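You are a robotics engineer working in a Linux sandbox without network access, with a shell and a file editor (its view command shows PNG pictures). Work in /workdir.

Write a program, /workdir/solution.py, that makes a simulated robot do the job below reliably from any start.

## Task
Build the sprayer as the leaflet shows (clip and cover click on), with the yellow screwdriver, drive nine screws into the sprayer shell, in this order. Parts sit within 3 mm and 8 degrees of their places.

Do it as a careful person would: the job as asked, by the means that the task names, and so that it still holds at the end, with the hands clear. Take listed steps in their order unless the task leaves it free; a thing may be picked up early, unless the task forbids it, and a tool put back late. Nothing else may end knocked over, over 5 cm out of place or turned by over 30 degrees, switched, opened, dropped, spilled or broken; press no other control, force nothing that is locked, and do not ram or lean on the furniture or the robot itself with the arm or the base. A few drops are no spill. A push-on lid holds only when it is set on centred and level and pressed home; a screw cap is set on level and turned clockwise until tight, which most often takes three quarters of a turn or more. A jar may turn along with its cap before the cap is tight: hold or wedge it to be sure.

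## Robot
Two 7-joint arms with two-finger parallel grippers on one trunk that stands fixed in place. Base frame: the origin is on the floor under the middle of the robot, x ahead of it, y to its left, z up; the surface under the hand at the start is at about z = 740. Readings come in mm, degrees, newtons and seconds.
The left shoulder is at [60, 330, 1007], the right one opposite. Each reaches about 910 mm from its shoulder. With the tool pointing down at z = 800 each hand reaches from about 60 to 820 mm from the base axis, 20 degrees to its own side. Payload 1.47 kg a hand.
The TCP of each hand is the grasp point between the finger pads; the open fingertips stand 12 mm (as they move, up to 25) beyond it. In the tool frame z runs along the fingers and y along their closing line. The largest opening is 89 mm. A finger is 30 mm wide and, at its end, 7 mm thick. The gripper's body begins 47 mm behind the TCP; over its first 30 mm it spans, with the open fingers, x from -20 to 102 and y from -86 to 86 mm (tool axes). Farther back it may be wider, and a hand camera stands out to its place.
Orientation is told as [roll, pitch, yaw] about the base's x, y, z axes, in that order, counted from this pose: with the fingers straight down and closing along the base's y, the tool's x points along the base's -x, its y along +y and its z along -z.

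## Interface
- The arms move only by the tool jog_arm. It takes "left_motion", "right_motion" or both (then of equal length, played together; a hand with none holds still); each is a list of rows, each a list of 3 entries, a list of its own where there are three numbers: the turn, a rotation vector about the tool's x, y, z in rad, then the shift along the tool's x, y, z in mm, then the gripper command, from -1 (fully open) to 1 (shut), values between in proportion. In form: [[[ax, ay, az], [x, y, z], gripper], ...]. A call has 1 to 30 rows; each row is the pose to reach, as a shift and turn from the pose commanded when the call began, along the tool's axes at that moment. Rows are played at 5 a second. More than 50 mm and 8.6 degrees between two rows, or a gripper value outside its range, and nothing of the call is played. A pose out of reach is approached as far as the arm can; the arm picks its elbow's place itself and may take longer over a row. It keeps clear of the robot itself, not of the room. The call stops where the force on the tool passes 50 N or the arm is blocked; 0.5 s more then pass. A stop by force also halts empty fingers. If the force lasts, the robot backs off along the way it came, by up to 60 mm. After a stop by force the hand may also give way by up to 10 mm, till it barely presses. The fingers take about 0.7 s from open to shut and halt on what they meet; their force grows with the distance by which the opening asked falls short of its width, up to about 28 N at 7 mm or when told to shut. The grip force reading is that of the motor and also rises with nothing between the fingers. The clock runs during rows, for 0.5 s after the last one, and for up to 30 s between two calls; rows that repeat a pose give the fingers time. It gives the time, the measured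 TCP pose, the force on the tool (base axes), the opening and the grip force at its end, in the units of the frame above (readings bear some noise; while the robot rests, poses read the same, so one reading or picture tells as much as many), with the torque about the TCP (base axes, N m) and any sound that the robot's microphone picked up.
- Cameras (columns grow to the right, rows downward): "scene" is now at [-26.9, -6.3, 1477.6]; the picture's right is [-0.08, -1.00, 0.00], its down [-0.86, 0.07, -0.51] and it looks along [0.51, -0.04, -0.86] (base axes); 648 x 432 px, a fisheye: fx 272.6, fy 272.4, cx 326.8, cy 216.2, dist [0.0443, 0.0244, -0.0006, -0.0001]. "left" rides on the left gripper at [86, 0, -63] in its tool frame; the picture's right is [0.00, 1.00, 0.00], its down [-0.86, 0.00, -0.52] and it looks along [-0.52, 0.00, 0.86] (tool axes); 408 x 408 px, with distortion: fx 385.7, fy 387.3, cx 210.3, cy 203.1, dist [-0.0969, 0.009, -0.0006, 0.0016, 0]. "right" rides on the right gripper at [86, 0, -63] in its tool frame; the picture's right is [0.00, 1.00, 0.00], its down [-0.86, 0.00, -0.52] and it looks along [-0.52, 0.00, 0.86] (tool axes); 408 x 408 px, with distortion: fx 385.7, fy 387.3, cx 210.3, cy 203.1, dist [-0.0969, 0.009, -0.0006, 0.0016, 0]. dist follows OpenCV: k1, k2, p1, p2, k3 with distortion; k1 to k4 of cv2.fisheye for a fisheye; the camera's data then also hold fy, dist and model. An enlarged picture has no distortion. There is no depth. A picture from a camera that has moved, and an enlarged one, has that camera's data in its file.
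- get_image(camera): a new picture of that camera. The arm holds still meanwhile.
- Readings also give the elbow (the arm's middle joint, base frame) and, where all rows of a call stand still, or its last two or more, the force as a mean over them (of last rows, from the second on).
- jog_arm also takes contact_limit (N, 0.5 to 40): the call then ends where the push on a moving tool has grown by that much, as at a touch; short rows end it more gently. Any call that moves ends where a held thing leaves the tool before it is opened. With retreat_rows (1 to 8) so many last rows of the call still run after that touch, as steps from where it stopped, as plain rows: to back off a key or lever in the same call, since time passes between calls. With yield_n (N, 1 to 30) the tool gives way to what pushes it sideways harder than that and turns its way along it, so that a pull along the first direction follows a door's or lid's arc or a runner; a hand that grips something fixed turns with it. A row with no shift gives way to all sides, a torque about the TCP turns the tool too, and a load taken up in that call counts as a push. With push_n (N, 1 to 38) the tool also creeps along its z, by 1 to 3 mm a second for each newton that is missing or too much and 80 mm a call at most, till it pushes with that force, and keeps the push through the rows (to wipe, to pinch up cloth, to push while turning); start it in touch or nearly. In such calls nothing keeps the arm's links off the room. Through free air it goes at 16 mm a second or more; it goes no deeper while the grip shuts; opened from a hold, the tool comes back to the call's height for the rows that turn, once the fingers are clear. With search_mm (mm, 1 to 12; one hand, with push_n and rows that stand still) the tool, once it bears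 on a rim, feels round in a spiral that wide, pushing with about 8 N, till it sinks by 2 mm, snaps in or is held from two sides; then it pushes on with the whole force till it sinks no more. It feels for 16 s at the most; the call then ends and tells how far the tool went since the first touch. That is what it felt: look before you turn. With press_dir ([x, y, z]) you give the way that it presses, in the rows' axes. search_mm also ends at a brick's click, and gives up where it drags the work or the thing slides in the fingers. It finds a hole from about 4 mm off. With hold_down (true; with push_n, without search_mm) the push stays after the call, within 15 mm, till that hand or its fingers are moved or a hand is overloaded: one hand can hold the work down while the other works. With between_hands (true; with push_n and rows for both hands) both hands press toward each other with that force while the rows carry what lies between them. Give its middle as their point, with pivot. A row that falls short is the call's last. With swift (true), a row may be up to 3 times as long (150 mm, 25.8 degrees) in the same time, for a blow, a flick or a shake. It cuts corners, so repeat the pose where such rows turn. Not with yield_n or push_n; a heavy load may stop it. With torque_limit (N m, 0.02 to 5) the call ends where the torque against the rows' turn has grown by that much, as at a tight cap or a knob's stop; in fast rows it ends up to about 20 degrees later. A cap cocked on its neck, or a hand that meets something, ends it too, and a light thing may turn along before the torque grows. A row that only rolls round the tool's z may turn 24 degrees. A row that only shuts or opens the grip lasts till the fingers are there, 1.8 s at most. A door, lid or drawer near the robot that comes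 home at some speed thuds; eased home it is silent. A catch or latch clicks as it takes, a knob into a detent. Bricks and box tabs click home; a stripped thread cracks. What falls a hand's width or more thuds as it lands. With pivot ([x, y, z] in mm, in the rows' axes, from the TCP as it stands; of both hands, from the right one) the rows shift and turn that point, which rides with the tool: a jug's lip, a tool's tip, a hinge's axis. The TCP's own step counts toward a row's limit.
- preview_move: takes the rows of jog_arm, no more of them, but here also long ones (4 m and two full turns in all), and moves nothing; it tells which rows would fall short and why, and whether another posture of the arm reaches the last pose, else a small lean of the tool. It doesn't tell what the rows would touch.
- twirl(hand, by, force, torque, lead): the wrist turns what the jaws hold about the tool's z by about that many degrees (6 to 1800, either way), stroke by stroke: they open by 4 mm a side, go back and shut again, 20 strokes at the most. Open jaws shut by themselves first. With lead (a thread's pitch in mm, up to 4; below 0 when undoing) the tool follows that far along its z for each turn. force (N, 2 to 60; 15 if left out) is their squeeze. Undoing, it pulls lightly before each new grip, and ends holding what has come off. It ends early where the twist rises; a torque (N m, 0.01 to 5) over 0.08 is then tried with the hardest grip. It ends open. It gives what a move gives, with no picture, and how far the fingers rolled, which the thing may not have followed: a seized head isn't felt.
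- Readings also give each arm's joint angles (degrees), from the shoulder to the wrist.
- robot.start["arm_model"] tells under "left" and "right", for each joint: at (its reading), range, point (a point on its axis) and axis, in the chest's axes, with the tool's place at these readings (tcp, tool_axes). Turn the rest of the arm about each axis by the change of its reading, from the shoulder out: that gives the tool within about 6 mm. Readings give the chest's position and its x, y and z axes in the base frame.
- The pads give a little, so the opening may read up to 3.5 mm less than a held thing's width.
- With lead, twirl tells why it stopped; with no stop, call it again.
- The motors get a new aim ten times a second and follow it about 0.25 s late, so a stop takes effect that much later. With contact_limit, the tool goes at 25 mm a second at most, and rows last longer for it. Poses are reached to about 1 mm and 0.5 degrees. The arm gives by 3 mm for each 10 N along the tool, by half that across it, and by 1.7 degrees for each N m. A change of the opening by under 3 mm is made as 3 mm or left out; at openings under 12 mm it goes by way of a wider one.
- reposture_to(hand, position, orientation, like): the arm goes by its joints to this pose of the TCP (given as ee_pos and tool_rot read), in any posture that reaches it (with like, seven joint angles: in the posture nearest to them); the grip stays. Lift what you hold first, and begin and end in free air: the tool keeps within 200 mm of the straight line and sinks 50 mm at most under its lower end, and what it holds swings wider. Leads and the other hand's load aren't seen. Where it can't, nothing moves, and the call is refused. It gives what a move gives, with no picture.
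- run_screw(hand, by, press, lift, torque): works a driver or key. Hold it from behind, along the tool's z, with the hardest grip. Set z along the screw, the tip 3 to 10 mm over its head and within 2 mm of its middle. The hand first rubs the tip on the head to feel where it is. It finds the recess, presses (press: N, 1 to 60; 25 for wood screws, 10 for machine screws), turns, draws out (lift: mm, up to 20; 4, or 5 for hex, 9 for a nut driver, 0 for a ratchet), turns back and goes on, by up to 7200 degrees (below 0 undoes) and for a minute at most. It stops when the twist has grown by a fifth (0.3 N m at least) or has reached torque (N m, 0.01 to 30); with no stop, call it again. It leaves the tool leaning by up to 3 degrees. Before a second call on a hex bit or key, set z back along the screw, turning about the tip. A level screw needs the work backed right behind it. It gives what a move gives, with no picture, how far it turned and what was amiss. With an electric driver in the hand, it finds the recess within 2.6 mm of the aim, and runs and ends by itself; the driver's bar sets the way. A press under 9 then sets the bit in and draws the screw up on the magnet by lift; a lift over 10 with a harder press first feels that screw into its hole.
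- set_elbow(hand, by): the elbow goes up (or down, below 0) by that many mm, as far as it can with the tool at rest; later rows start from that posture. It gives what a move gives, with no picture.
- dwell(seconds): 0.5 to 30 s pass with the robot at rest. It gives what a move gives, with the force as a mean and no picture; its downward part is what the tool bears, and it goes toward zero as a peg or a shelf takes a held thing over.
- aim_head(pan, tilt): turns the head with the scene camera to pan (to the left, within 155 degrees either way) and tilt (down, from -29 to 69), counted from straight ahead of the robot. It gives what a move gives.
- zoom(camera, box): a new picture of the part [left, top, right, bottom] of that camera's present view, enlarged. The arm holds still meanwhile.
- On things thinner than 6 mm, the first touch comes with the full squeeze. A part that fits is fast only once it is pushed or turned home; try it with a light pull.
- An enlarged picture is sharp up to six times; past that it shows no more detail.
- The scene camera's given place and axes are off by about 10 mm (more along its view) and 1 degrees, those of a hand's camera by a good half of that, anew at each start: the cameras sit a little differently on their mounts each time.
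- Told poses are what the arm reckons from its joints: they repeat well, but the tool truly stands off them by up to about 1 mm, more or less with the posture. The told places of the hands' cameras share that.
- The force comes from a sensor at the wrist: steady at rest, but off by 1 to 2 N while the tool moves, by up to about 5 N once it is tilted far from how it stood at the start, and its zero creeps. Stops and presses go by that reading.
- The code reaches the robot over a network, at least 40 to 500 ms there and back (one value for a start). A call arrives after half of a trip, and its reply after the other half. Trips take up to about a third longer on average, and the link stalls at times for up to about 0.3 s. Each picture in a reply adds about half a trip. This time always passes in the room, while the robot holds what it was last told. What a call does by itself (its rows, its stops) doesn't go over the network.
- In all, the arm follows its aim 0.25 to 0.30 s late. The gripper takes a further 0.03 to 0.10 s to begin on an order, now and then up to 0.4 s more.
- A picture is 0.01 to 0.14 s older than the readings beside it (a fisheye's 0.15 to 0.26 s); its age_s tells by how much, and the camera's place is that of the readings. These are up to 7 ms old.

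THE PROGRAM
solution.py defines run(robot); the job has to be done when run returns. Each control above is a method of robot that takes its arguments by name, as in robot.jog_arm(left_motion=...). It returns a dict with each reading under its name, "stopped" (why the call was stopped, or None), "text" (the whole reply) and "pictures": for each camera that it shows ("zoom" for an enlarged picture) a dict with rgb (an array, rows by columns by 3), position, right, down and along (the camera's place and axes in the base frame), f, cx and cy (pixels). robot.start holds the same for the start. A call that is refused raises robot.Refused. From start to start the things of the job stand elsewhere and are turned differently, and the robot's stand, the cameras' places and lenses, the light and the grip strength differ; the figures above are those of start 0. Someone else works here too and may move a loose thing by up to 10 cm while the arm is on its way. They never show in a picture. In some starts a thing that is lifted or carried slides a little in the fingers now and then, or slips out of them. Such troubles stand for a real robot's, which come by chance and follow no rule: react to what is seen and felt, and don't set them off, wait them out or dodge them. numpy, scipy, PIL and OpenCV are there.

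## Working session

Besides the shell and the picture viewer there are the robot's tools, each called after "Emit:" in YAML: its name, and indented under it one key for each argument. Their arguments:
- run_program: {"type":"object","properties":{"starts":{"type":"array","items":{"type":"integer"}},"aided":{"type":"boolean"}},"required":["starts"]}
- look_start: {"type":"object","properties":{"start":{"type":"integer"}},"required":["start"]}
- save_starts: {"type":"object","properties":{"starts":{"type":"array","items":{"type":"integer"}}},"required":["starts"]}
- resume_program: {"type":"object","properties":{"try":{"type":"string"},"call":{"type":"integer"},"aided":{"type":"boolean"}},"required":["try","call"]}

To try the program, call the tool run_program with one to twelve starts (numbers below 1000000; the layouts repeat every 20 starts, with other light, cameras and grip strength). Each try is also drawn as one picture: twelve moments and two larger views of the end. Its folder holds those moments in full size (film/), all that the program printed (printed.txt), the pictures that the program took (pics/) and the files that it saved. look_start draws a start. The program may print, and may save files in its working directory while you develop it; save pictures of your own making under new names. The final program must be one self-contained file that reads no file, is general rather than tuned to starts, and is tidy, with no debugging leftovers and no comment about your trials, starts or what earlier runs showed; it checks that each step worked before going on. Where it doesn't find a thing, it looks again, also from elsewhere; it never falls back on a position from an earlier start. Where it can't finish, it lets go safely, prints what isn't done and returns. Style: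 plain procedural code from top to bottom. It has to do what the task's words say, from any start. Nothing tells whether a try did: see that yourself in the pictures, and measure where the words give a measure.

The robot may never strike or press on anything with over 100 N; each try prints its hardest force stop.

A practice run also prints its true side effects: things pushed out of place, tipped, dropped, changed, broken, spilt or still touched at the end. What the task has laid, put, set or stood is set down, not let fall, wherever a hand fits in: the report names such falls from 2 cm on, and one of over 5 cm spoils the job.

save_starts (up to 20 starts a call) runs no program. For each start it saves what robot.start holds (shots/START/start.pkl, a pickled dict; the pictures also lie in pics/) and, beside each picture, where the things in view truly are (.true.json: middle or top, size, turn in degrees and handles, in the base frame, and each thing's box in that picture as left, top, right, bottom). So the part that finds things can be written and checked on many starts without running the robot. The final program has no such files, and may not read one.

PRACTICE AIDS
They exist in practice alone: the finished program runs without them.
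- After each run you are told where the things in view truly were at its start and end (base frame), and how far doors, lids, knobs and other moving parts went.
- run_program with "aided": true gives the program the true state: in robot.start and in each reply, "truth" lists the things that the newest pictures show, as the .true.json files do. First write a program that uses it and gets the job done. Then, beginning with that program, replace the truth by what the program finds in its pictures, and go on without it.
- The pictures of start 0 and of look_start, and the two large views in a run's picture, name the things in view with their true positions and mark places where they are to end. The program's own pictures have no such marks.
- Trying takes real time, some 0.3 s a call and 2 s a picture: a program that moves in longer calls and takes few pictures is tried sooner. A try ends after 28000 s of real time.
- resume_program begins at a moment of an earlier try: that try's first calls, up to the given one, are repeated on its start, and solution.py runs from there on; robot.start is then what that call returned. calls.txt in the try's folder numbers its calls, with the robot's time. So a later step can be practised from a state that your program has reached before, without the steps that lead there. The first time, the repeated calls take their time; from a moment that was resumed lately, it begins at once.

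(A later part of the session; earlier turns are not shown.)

View /tmp/p.png

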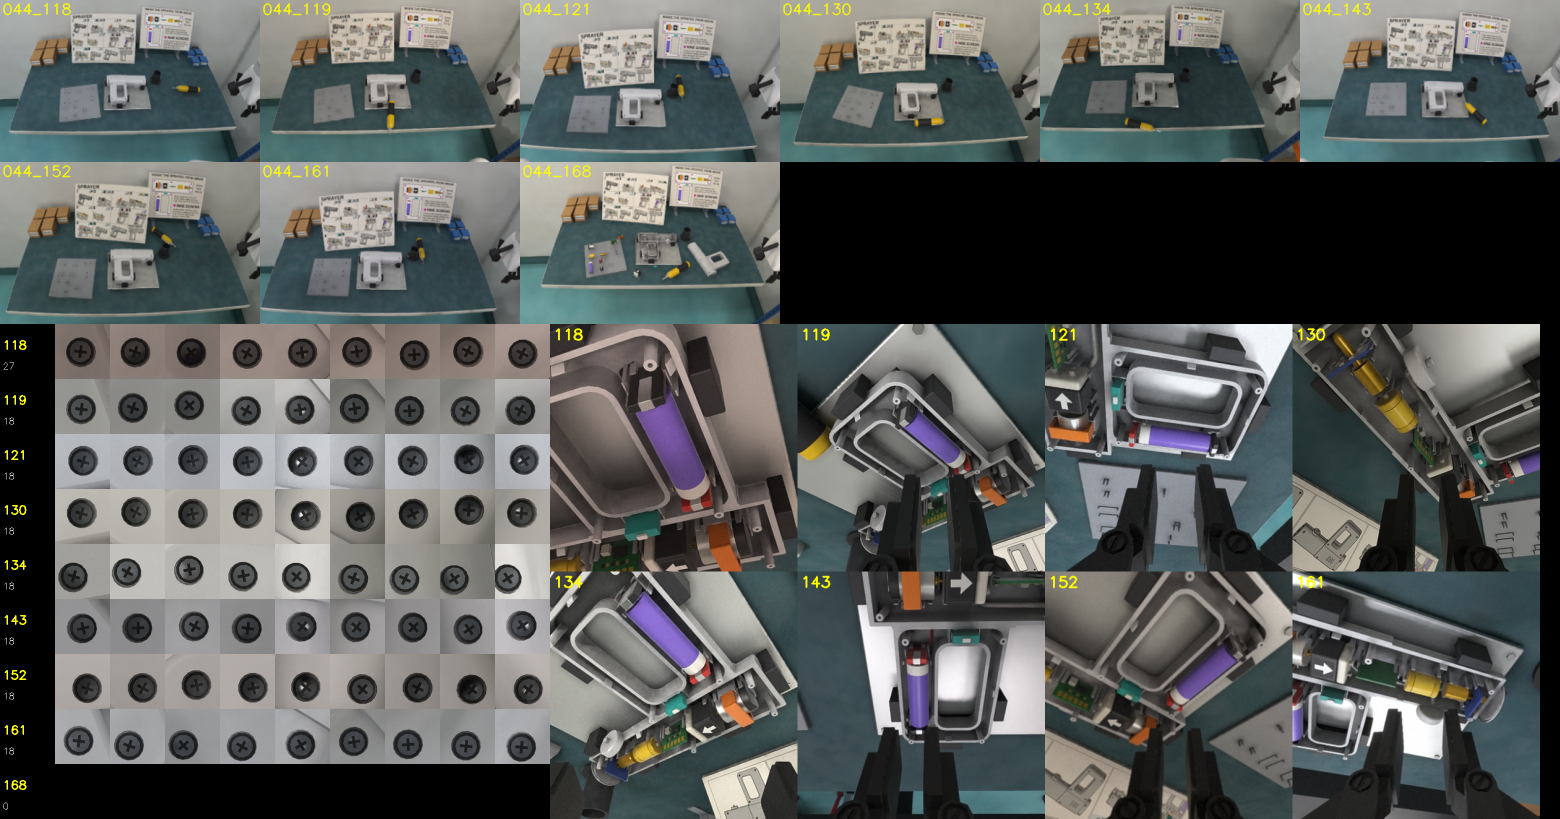

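Emit:
run_program:
  starts: [168,55,234,318,246,305,248,285,242]

```text
start 168: the program ran to its end; ended at 331 s after 284 calls; force stops 0; side effects: none; picture: runs/052_start168/film.png
truly, at the start (base frame, mm): pump motor middle [660.0, 238.0, 760.0], turned -89.0 degrees; pump head middle [487.0, -29.0, 753.0], turned 141.0 degrees; green circuit board middle [687.0, 105.0, 763.0], turned -78.0 degrees; line filter middle [595.0, 224.0, 758.0], turned -89.0 degrees; brass jet middle [610.0, 155.0, 755.0], turned 103.0 degrees; blue lamp board middle [625.0, 87.0, 761.0], turned -78.0 degrees; red contact middle [558.0, 169.0, 762.0], turned -78.0 degrees; black contact middle [509.0, 158.0, 762.0], turned -78.0 degrees; sprayer cell middle [520.0, 218.0, 757.0], turned -78.0 degrees; teal micro switch middle [523.0, -125.0, 750.0], turned 107.0 degrees; orange motor clip middle [743.0, 68.0, 749.0], turned -37.0 degrees; sprayer cover middle [607.0, -462.0, 753.0], turned 21.0 degrees; yellow screwdriver middle [495.0, -233.0, 757.0], turned 31.0 degrees; sprayer shell middle [653.0, -150.0, 771.0], turned -90.0 degrees; grey parts board middle [599.0, 155.0, 749.0], turned -78.0 degrees
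truly, at the end (base frame, mm): pump motor middle [714.0, -73.0, 778.0], turned -77.0 degrees; pump head middle [713.0, -108.0, 778.0], turned -90.0 degrees; green circuit board middle [687.0, 105.0, 763.0], turned -78.0 degrees; line filter middle [595.0, 224.0, 758.0], turned -64.0 degrees; brass jet middle [610.0, 155.0, 755.0], turned 102.0 degrees; blue lamp board middle [625.0, 87.0, 761.0], turned -78.0 degrees; red contact middle [558.0, 169.0, 762.0], turned -78.0 degrees; black contact middle [509.0, 158.0, 762.0], turned -78.0 degrees; sprayer cell middle [520.0, 218.0, 757.0], turned -78.0 degrees; orange motor clip middle [743.0, 68.0, 749.0], turned -37.0 degrees; sprayer cover middle [607.0, -462.0, 753.0], turned 21.0 degrees; yellow screwdriver middle [495.0, -233.0, 757.0], turned 31.0 degrees; sprayer shell middle [654.0, -150.0, 771.0], turned -90.0 degrees
Stopped: no camera can get above the place. Not done: clip, filter, green, jet, lamp, black, red, cell, switch, cover, screws.

start 55: the program ran to its end; ended at 1171 s after 715 calls; force stops 0; side effects: none; picture: runs/052_start55/film.png
truly, at the start (base frame, mm): pump motor middle [453.0, 230.0, 760.0], turned -84.0 degrees; pump head middle [586.0, 72.0, 753.0], turned 42.0 degrees; green circuit board middle [491.0, 100.0, 763.0], turned -73.0 degrees; line filter middle [389.0, 211.0, 758.0], turned -84.0 degrees; brass jet middle [410.0, 143.0, 755.0], turned 107.0 degrees; blue lamp board middle [430.0, 77.0, 761.0], turned -73.0 degrees; red contact middle [356.0, 153.0, 762.0], turned -73.0 degrees; black contact middle [308.0, 138.0, 762.0], turned -73.0 degrees; sprayer cell middle [315.0, 199.0, 757.0], turned -73.0 degrees; orange motor clip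 middle [621.0, 129.0, 746.0], turned 57.0 degrees; sprayer cover middle [477.0, -475.0, 753.0], turned -149.0 degrees; yellow screwdriver middle [621.0, -124.0, 757.0], turned 7.0 degrees; sprayer shell middle [453.0, -150.0, 771.0], turned -90.0 degrees; grey parts board middle [399.0, 143.0, 749.0], turned -73.0 degrees
truly, at the end (base frame, mm): pump motor middle [512.0, -73.0, 778.0], turned -71.0 degrees; pump head middle [512.0, -109.0, 778.0], turned -90.0 degrees; green circuit board middle [511.0, -147.0, 777.0], turned -90.0 degrees; line filter middle [513.0, -188.0, 778.0], turned -72.0 degrees; brass jet middle [513.0, -233.0, 778.0], turned 2.0 degrees; blue lamp board middle [513.0, -240.0, 781.0], turned -90.0 degrees; red contact middle [459.0, -74.0, 777.0], turned -90.0 degrees; black contact middle [387.0, -74.0, 777.0], turned -91.0 degrees; sprayer cell middle [423.0, -74.0, 780.0], turned -90.0 degrees; orange motor clip middle [513.0, -73.0, 784.0], turned -89.0 degrees; sprayer cover middle [453.0, -149.0, 791.0], turned -90.0 degrees; yellow screwdriver middle [620.0, -124.0, 757.0], turned 7.0 degrees; sprayer shell middle [453.0, -150.0, 771.0], turned -90.0 degrees

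start 234: the program ran to its end; ended at 1109 s after 759 calls; force stops 0; side effects: none; picture: runs/052_start234/film.png
truly, at the start (base frame, mm): pump motor middle [648.0, 293.0, 760.0], turned -100.0 degrees; pump head middle [401.0, 280.0, 753.0], turned 36.0 degrees; green circuit board middle [646.0, 157.0, 763.0], turned -90.0 degrees; line filter middle [581.0, 293.0, 758.0], turned -100.0 degrees; brass jet middle [581.0, 222.0, 755.0], turned 91.0 degrees; blue lamp board middle [581.0, 153.0, 761.0], turned -90.0 degrees; red contact middle [533.0, 247.0, 762.0], turned -90.0 degrees; black contact middle [483.0, 247.0, 762.0], turned -90.0 degrees; sprayer cell middle [507.0, 303.0, 757.0], turned -90.0 degrees; teal micro switch middle [560.0, 356.0, 743.0], turned -169.0 degrees; orange motor clip middle [712.0, 279.0, 746.0], turned -35.0 degrees; sprayer cover middle [528.0, -335.0, 753.0], turned -90.0 degrees; yellow screwdriver middle [375.0, 18.0, 757.0], turned 161.0 degrees; sprayer shell middle [603.0, -50.0, 771.0], turned -90.0 degrees; grey parts board middle [571.0, 225.0, 749.0], turned -90.0 degrees
truly, at the end (base frame, mm): pump motor middle [663.0, 27.0, 778.0], turned -52.0 degrees; pump head middle [663.0, -8.0, 778.0], turned -89.0 degrees; green circuit board middle [661.0, -47.0, 777.0], turned -90.0 degrees; line filter middle [664.0, -88.0, 778.0], turned -51.0 degrees; brass jet middle [664.0, -134.0, 778.0], turned 43.0 degrees; blue lamp board middle [663.0, -140.0, 781.0], turned -90.0 degrees; red contact middle [609.0, 25.0, 777.0], turned -90.0 degrees; black contact middle [537.0, 25.0, 777.0], turned -90.0 degrees; sprayer cell middle [574.0, 26.0, 780.0], turned -90.0 degrees; teal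 micro switch middle [624.0, -13.0, 780.0], turned 90.0 degrees; orange motor clip middle [663.0, 27.0, 784.0], turned -89.0 degrees; sprayer cover middle [603.0, -50.0, 791.0], turned -90.0 degrees; yellow screwdriver middle [376.0, 17.0, 757.0], turned 161.0 degrees; sprayer shell middle [603.0, -50.0, 771.0], turned -90.0 degrees

start 318: the program ran to its end; ended at 1514 s after 914 calls; force stops 0; side effects: none; picture: runs/052_start318/film.png
truly, at the start (base frame, mm): pump motor middle [618.0, 243.0, 760.0], turned -93.0 degrees; pump head middle [747.0, -12.0, 753.0], turned 107.0 degrees; green circuit board middle [632.0, 108.0, 763.0], turned -83.0 degrees; line filter middle [551.0, 235.0, 758.0], turned -93.0 degrees; brass jet middle [560.0, 164.0, 755.0], turned 98.0 degrees; blue lamp board middle [568.0, 96.0, 761.0], turned -83.0 degrees; red contact middle [509.0, 183.0, 762.0], turned -83.0 degrees; black contact middle [460.0, 177.0, 762.0], turned -83.0 degrees; sprayer cell middle [476.0, 236.0, 757.0], turned -83.0 degrees; teal micro switch middle [563.0, 303.0, 750.0], turned 177.0 degrees; orange motor clip middle [805.0, 5.0, 746.0], turned -161.0 degrees; sprayer cover middle [495.0, -409.0, 753.0], turned -89.0 degrees; yellow screwdriver middle [655.0, -374.0, 757.0], turned -2.0 degrees; sprayer shell middle [603.0, -100.0, 771.0], turned -90.0 degrees; grey parts board middle [549.0, 166.0, 749.0], turned -83.0 degrees
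truly, at the end (base frame, mm): pump motor middle [662.0, -23.0, 778.0], turned -70.0 degrees; pump head middle [662.0, -58.0, 778.0], turned -90.0 degrees; green circuit board middle [661.0, -98.0, 777.0], turned -90.0 degrees; line filter middle [662.0, -139.0, 778.0], turned -69.0 degrees; brass jet middle [663.0, -183.0, 778.0], turned 15.0 degrees; blue lamp board middle [663.0, -190.0, 781.0], turned -90.0 degrees; red contact middle [608.0, -25.0, 777.0], turned -90.0 degrees; black contact middle [537.0, -25.0, 777.0], turned -90.0 degrees; sprayer cell middle [572.0, -25.0, 780.0], turned -90.0 degrees; teal micro switch middle [624.0, -62.0, 780.0], turned -90.0 degrees; orange motor clip middle [663.0, -23.0, 784.0], turned -90.0 degrees; sprayer cover middle [603.0, -99.0, 791.0], turned -90.0 degrees; yellow screwdriver middle [655.0, -372.0, 757.0], turned -2.0 degrees; sprayer shell middle [603.0, -100.0, 771.0], turned -90.0 degrees

start 246: the program ran to its end; ended at 1399 s after 813 calls; force stops 0; side effects: none; picture: runs/052_start246/film.png
truly, at the start (base frame, mm): pump motor middle [589.0, 219.0, 760.0], turned -89.0 degrees; pump head middle [559.0, 36.0, 759.0], turned -75.0 degrees; green circuit board middle [621.0, 87.0, 763.0], turned -75.0 degrees; line filter middle [524.0, 202.0, 758.0], turned -89.0 degrees; brass jet middle [542.0, 134.0, 755.0], turned 105.0 degrees; blue lamp board middle [559.0, 67.0, 761.0], turned -75.0 degrees; red contact middle [489.0, 146.0, 762.0], turned -75.0 degrees; black contact middle [441.0, 133.0, 762.0], turned -75.0 degrees; sprayer cell middle [450.0, 193.0, 757.0], turned -75.0 degrees; teal micro switch middle [709.0, 0.0, 750.0], turned -128.0 degrees;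 orange motor clip middle [699.0, -85.0, 746.0], turned -26.0 degrees; sprayer cover middle [485.0, -540.0, 753.0], turned -81.0 degrees; yellow screwdriver middle [725.0, -263.0, 757.0], turned 49.0 degrees; sprayer shell middle [553.0, -150.0, 771.0], turned -90.0 degrees; grey parts board middle [531.0, 134.0, 749.0], turned -75.0 degrees
truly, at the end (base frame, mm): pump motor middle [612.0, -73.0, 778.0], turned -64.0 degrees; pump head middle [612.0, -108.0, 778.0], turned -90.0 degrees; green circuit board middle [610.0, -147.0, 777.0], turned -90.0 degrees; line filter middle [613.0, -188.0, 778.0], turned -65.0 degrees; brass jet middle [612.0, -233.0, 778.0], turned 23.0 degrees; blue lamp board middle [613.0, -240.0, 781.0], turned -90.0 degrees; red contact middle [558.0, -75.0, 777.0], turned -90.0 degrees; black contact middle [487.0, -75.0, 777.0], turned -90.0 degrees; sprayer cell middle [523.0, -75.0, 780.0], turned -90.0 degrees; sprayer cover middle [553.0, -149.0, 791.0], turned -90.0 degrees; yellow screwdriver middle [725.0, -263.0, 757.0], turned 49.0 degrees; sprayer shell middle [553.0, -149.0, 771.0], turned -90.0 degrees

start 305: the program ran to its end; ended at 1391 s after 794 calls; force stops 0; side effects: none; picture: runs/052_start305/film.png
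truly, at the start (base frame, mm): pump motor middle [561.0, 246.0, 760.0], turned -102.0 degrees; pump head middle [345.0, -143.0, 753.0], turned -61.0 degrees; green circuit board middle [556.0, 110.0, 763.0], turned -91.0 degrees; line filter middle [494.0, 247.0, 758.0], turned -102.0 degrees; brass jet middle [492.0, 176.0, 755.0], turned 90.0 degrees; blue lamp board middle [491.0, 107.0, 761.0], turned -91.0 degrees; red contact middle [445.0, 202.0, 762.0], turned -91.0 degrees; black contact middle [395.0, 203.0, 762.0], turned -91.0 degrees; sprayer cell middle [420.0, 258.0, 757.0], turned -91.0 degrees; teal micro switch middle [520.0, 346.0, 750.0], turned 57.0 degrees; orange motor clip middle [724.0, 124.0, 746.0], turned 31.0 degrees; sprayer cover middle [467.0, -398.0, 753.0], turned 61.0 degrees; yellow screwdriver middle [715.0, -334.0, 757.0], turned -26.0 degrees; sprayer shell middle [503.0, -100.0, 771.0], turned -90.0 degrees; grey parts board middle [482.0, 179.0, 749.0], turned -91.0 degrees
truly, at the end (base frame, mm): pump motor middle [563.0, -23.0, 778.0], turned -51.0 degrees; green circuit board middle [561.0, -97.0, 777.0], turned -90.0 degrees; line filter middle [563.0, -138.0, 778.0], turned -53.0 degrees; brass jet middle [564.0, -183.0, 778.0], turned 36.0 degrees; blue lamp board middle [563.0, -190.0, 781.0], turned -90.0 degrees; red contact middle [510.0, -24.0, 777.0], turned -90.0 degrees; black contact middle [438.0, -24.0, 777.0], turned -91.0 degrees; sprayer cell middle [474.0, -24.0, 780.0], turned -90.0 degrees; teal micro switch middle [524.0, -63.0, 780.0], turned -90.0 degrees; orange motor clip middle [563.0, -23.0, 784.0], turned -89.0 degrees; sprayer cover middle [503.0, -99.0, 791.0], turned -90.0 degrees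; yellow screwdriver middle [714.0, -335.0, 757.0], turned -26.0 degrees; sprayer shell middle [503.0, -100.0, 771.0], turned -90.0 degrees

start 248: the program ran to its end; ended at 1624 s after 919 calls; force stops 0; side effects: none; picture: runs/052_start248/film.png
truly, at the start (base frame, mm): pump motor middle [660.0, 238.0, 760.0], turned -89.0 degrees; pump head middle [487.0, -29.0, 753.0], turned 141.0 degrees; green circuit board middle [687.0, 105.0, 763.0], turned -78.0 degrees; line filter middle [595.0, 224.0, 758.0], turned -89.0 degrees; brass jet middle [610.0, 155.0, 755.0], turned 103.0 degrees; blue lamp board middle [625.0, 87.0, 761.0], turned -78.0 degrees; red contact middle [558.0, 169.0, 762.0], turned -78.0 degrees; black contact middle [509.0, 158.0, 762.0], turned -78.0 degrees; sprayer cell middle [520.0, 218.0, 757.0], turned -78.0 degrees; teal micro switch middle [523.0, -125.0, 750.0], turned 107.0 degrees; orange motor clip middle [743.0, 68.0, 749.0], turned -37.0 degrees; sprayer cover middle [607.0, -462.0, 753.0], turned 21.0 degrees; yellow screwdriver middle [495.0, -233.0, 757.0], turned 31.0 degrees; sprayer shell middle [653.0, -150.0, 771.0], turned -90.0 degrees; grey parts board middle [599.0, 155.0, 749.0], turned -78.0 degrees
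truly, at the end (base frame, mm): pump motor middle [713.0, -73.0, 778.0], turned -78.0 degrees; pump head middle [713.0, -108.0, 778.0], turned -90.0 degrees; green circuit board middle [711.0, -147.0, 777.0], turned -90.0 degrees; line filter middle [714.0, -188.0, 778.0], turned -78.0 degrees; brass jet middle [714.0, -233.0, 778.0], turned -37.0 degrees; blue lamp board middle [713.0, -240.0, 781.0], turned -90.0 degrees; red contact middle [659.0, -75.0, 777.0], turned -90.0 degrees; black contact middle [588.0, -74.0, 777.0], turned -90.0 degrees; sprayer cell middle [624.0, -75.0, 780.0], turned -90.0 degrees; orange motor clip middle [713.0, -73.0, 784.0], turned -90.0 degrees; sprayer cover middle [653.0, -150.0, 791.0], turned -90.0 degrees; yellow screwdriver middle [495.0, -232.0, 757.0], turned 32.0 degrees; sprayer shell middle [653.0, -150.0, 771.0], turned -90.0 degrees

start 285: the program ran to its end; ended at 992 s after 709 calls; force stops 0; side effects: none; picture: runs/052_start285/film.png
truly, at the start (base frame, mm): pump motor middle [561.0, 246.0, 760.0], turned -102.0 degrees; pump head middle [345.0, -143.0, 753.0], turned -61.0 degrees; green circuit board middle [556.0, 110.0, 763.0], turned -91.0 degrees; line filter middle [494.0, 247.0, 758.0], turned -102.0 degrees; brass jet middle [492.0, 176.0, 755.0], turned 90.0 degrees; blue lamp board middle [491.0, 107.0, 761.0], turned -91.0 degrees; red contact middle [445.0, 202.0, 762.0], turned -91.0 degrees; black contact middle [395.0, 203.0, 762.0], turned -91.0 degrees; sprayer cell middle [420.0, 258.0, 757.0], turned -91.0 degrees; teal micro switch middle [520.0, 346.0, 750.0], turned 57.0 degrees; orange motor clip middle [724.0, 124.0, 746.0], turned 31.0 degrees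; sprayer cover middle [467.0, -398.0, 753.0], turned 61.0 degrees; yellow screwdriver middle [715.0, -334.0, 757.0], turned -26.0 degrees; sprayer shell middle [503.0, -100.0, 771.0], turned -90.0 degrees; grey parts board middle [482.0, 179.0, 749.0], turned -91.0 degrees
truly, at the end (base frame, mm): pump motor middle [563.0, -23.0, 778.0], turned -50.0 degrees; green circuit board middle [560.0, -98.0, 777.0], turned -90.0 degrees; line filter middle [562.0, -139.0, 778.0], turned -51.0 degrees; brass jet middle [562.0, -183.0, 778.0], turned 35.0 degrees; blue lamp board middle [562.0, -190.0, 781.0], turned -90.0 degrees; red contact middle [509.0, -25.0, 777.0], turned -90.0 degrees; black contact middle [437.0, -25.0, 777.0], turned -90.0 degrees; sprayer cell middle [474.0, -24.0, 780.0], turned -90.0 degrees; teal micro switch middle [525.0, -63.0, 780.0], turned -90.0 degrees; orange motor clip middle [563.0, -23.0, 784.0], turned -90.0 degrees; sprayer cover middle [503.0, -99.0, 791.0], turned -90.0 degrees; yellow screwdriver middle [715.0, -334.0, 757.0], turned -26.0 degrees; sprayer shell middle [503.0, -100.0, 771.0], turned -90.0 degrees

start 242: the program ran to its end; ended at 2269 s after 1020 calls; force stops 0; side effects: none; picture: runs/052_start242/film.png
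truly, at the start (base frame, mm): pump motor middle [619.0, 350.0, 760.0], turned -111.0 degrees; pump head middle [478.0, 285.0, 759.0], turned -44.0 degrees; green circuit board middle [579.0, 220.0, 763.0], turned -106.0 degrees; line filter middle [555.0, 369.0, 758.0], turned -111.0 degrees; brass jet middle [535.0, 301.0, 755.0], turned 74.0 degrees; blue lamp board middle [516.0, 234.0, 761.0], turned -106.0 degrees; red contact middle [496.0, 338.0, 762.0], turned -106.0 degrees; black contact middle [448.0, 352.0, 762.0], turned -106.0 degrees; sprayer cell middle [487.0, 399.0, 757.0], turned -106.0 degrees; orange motor clip middle [686.0, 46.0, 746.0], turned -121.0 degrees; sprayer cover middle [462.0, -274.0, 753.0], turned -131.0 degrees; yellow screwdriver middle [727.0, -186.0, 757.0], turned 41.0 degrees; sprayer shell middle [503.0, 0.0, 771.0], turned -90.0 degrees; grey parts board middle [526.0, 307.0, 749.0], turned -106.0 degrees
truly, at the end (base frame, mm): pump motor middle [564.0, 77.0, 778.0], turned -66.0 degrees; pump head middle [563.0, 41.0, 778.0], turned -90.0 degrees; green circuit board middle [561.0, 3.0, 777.0], turned -90.0 degrees; line filter middle [564.0, -38.0, 778.0], turned -67.0 degrees; brass jet middle [564.0, -83.0, 778.0], turned 28.0 degrees; blue lamp board middle [563.0, -90.0, 781.0], turned -90.0 degrees; red contact middle [510.0, 76.0, 777.0], turned -90.0 degrees; black contact middle [436.0, 75.0, 777.0], turned -90.0 degrees; sprayer cell middle [474.0, 75.0, 780.0], turned -90.0 degrees; orange motor clip middle [563.0, 77.0, 784.0], turned -90.0 degrees; sprayer cover middle [503.0, 1.0, 791.0], turned -90.0 degrees; yellow screwdriver middle [728.0, -186.0, 757.0], turned 41.0 degrees; sprayer shell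 middle [503.0, 0.0, 771.0], turned -90.0 degrees; grey parts board middle [526.0, 307.0, 749.0], turned -106.0 degrees
```

```bash
cd /workdir; ls runs | tail -12; cat runs/052_start168/out.txt | head -80; wc -l src/*
```

```text
044_start152
044_start161
044_start168
052_start168
052_start234
052_start242
052_start246
052_start248
052_start285
052_start305
052_start318
052_start55
found shell 6.75
balance scene [0.61, 0.64, 0.67]
reposture left [71.6, 36.8, -52.4, 82.7, 38.3, 66.2, 134.0] [32.6, 26.44, 2.01, 84.53, 5.02, 58.28, 152.07] [584.45, -47.77, 968.61]
   -> [33.0, 26.5, 1.6, 84.4, 5.1, 58.4, 152.1] (np.float64(0.321325353906682), np.float64(0.0790569475247327))
balance left [0.86, 0.9, 0.95]
reposture right [84.2, 7.4, -71.4, 119.3, 29.6, 31.1, -37.1] [10.4, 2.26, 4.23, 120.29, 16.41, 28.37, -27.9] [619.58, -169.36, 1001.94]
   -> [12.2, 2.3, 2.4, 120.0, 16.7, 28.7, -28.1] (np.float64(0.532539488704623), np.float64(0.21326530419828676))
balance right [0.84, 0.86, 0.88]
found nest 0.4099999964237213 [666.0, -152.0, 771.65] -89.84 [12.2, 0.0] next 0.23999999463558197
found cover 6.95
found driver 1.7 [496.73, -233.05, 756.96]
found holder 1.38 [754.42, -339.22, 774.89]
found cell 1.46 [519.14, 216.86, 757.27]
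found leaflet 0.5199999809265137 [985.56, -11.43, 0.0] -98.0
found clip 1.25 [747.2, 68.53, 745.96]
found clip 1.27 [1074.35, 340.24, 748.31]
found clip 0.58 [1078.88, 440.92, 749.02]
found switch 1.83 [524.68, -125.01, 750.24]
found head 1.89 [488.18, -29.17, 752.82]
CHECKPOINT shell 91 102.7
===== shell 102.7 20.47
CHECKPOINT motor 91 102.7
===== motor 102.7 20.48
inspect motor left 1.81 [660.93, 238.42, 760.23] [-77.58, 0.29, 0.0] moved [1.58, 0.36] ground [0.19, 0.29] 
 plan motor left True 3.32 30.5 0.0 hold [0.0, -7.08, 28.23] [0.0, 0.34, -0.94] tool z [0.33, 0.07, -0.94] goal [713.87, -72.74, 778.65] [0.0, 0.0, 1.0]
reposture left [43.5, 45.8, -49.2, 83.0, 35.9, 67.5, -31.0] [9.02, 35.05, -0.01, 84.59, -0.02, 60.37, -11.04] [675.74, 232.29, 868.04]
   -> [8.8, 35.0, 0.3, 84.7, -0.1, 60.4, -10.9] (np.float64(0.3516497588550173), np.float64(0.1952561846130476))
  hover 1.88 [0.25, -0.05, -0.0] 0.0
    home [0.02, -0.11, -0.59] 0.14
   lower 5 False off [0.28, -0.19, -0.41] F [0.4, 0.1, 0.1]
  width 30.9 30.5 28.3 [0.7, 0.1, 0.5]
   glance motor moved 0.74 share 0.96 None [-1.19, -0.08, 1.38] w 30.9
   glance motor moved 0.72 share 1.0 0.96 [0.92, 0.36, -1.0] w 30.9
    home [-0.1, -0.22, 0.31] 0.29
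   lower 7 False off [0.1, -0.48, 2.29] F [1.0, 0.0, 1.7]
   placed motor 0 -0.71 [0.1, -0.45, -0.71]
   anchor left 4.77 [-0.56, -0.06, -0.9]
   anchor left 4.48 [-0.43, -0.25, 0.01]
 seated motor left 1.93 [0.59, 0.33, 0.0] [-0.1, -0.54, 0.0]
CHECKPOINT head 116 161.6
===== head 161.6 23.65
reposture right [52.4, -73.8, -43.6, 130.3, -45.0, 110.3, -71.6] [-35.5, -36.65, 0.01, 135.74, 0.04, 80.88, -125.47] [299.39, -500.56, 1049.24]
   -> [-33.2, -36.4, -1.5, 135.4, -1.0, 81.1, -124.2] (np.float64(0.5303300858898079), np.float64(0.19528975169881074))
reposture right [1.0, 30.0, 49.2, 107.3, -38.9, 62.5, -51.2] [48.2, 20.69, -5.04, 109.63, -12.41, 53.24, -68.74] [468.21, 5.31, 853.54]
   -> [46.5, 20.8, -3.2, 109.3, -13.1, 53.6, -68.4] (np.float64(0.22932925870365903), np.float64(0.11453610153589897))
inspect head right 1.75 [487.98, -28.61, 753.51] [141.06, -0.49, -0.07] moved [0.91, 0.77] ground [0.51, 0.5] 
 plan head right True 1.35 26 0.0 hold [-0.0, 0.0, 22.24] [0.0, 0.0, -1.0] tool z [-0.0, 0.0, -1.0] goal [713.97, -108.14, 778.65] [0.0, 0.0, 1.0]
  hover 1.95 [0.34, -0.16, 0.0] 0.0
    home [-0.05, -0.01, -0.92] 0.18
   lower 5 False off [0.25, 0.11, -0.28] F [0.0, -0.1, 0.6]
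  width 26.0 26 27.9 [-0.1, 0.0, 0.7]
   glance head moved 0.83 share 0.96 None [0.5, 0.48, -0.6] w 26.0
   glance head moved 0.99 share 0.99 0.96 [0.35, -0.75, 0.12] w 26.0
    home [-0.4, 0.27, -0.65] 0.17
   lower 7 True off [0.2, 0.53, 8.55] F [-1.2, 0.0, 0.7]
   placed head 0 5.55 [0.27, 0.49, 5.55]
   watcher blocked True
   watcher blocked True
   anchor left 4.38 [0.1, -0.3, 0.46]
   watcher blocked True
   watcher blocked True
   watch cost 16.5 1
   anchor right 1.68 [-0.0, -0.43, -0.26]
   fits [0.95, 0.26, 0.95, 0.95, 0.27, 0.36, 0.95, 0.95, 0.95, 0.48]
   fits [0.95, 0.22, 0.94, 0.94, 0.29, 0.95, 0.95, 0.94, 0.95, 0.36]
   watch head 0.95 slid 1.18 [0.7, -0.8, -0.37] [-0.58, 0.44, -0.92]  [714.06, -107.71, 818.8] [714.87, -108.41, 819.17]
   glance head moved 0.73 share 0.97 0.99 [0.8, -0.25, 0.06] w 26.0
    home [-0.07, -0.18, 0.1] 0.32
   lower 7 False off [0.27, 0.08, 2.5] F [-0.7, -0.4, 4.0]
   placed head 1 -0.5 [0.31, 0.11, -0.5]
   anchor right 3.08 [0.25, -0.05, -0.0]
   anchor right 5.02 [0.19, 0.15, -0.07]
 seated head right 1.74 [0.18, 0.19, 0.0] [-1.25, 0.03, 0.65]
CHECKPOINT clip 163 250.1
===== clip 250.1 35.15
  spots clip scene [] near [1074.35, 340.24, 748.31]
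TROUBLE no camera can get above the place 256.9 
  spots clip scene [] near [1074.35, 340.24, 748.31]
TROUBLE no camera can get above the place 256.9 
  spots clip scene [] near [1074.35, 340.24, 748.31]
   442 src/10_base.py
    72 src/12_solids.py
   126 src/15_models.py
    27 src/20_holes.py
   145 src/30_calibrate.py
   179 src/40_fit.py
   157 src/45_search.py
   287 src/50_bench.py
   257 src/60_plan.py
   652 src/70_steps.py
    60 src/80_run.py
    48 src/dev.py
  2452 total
```

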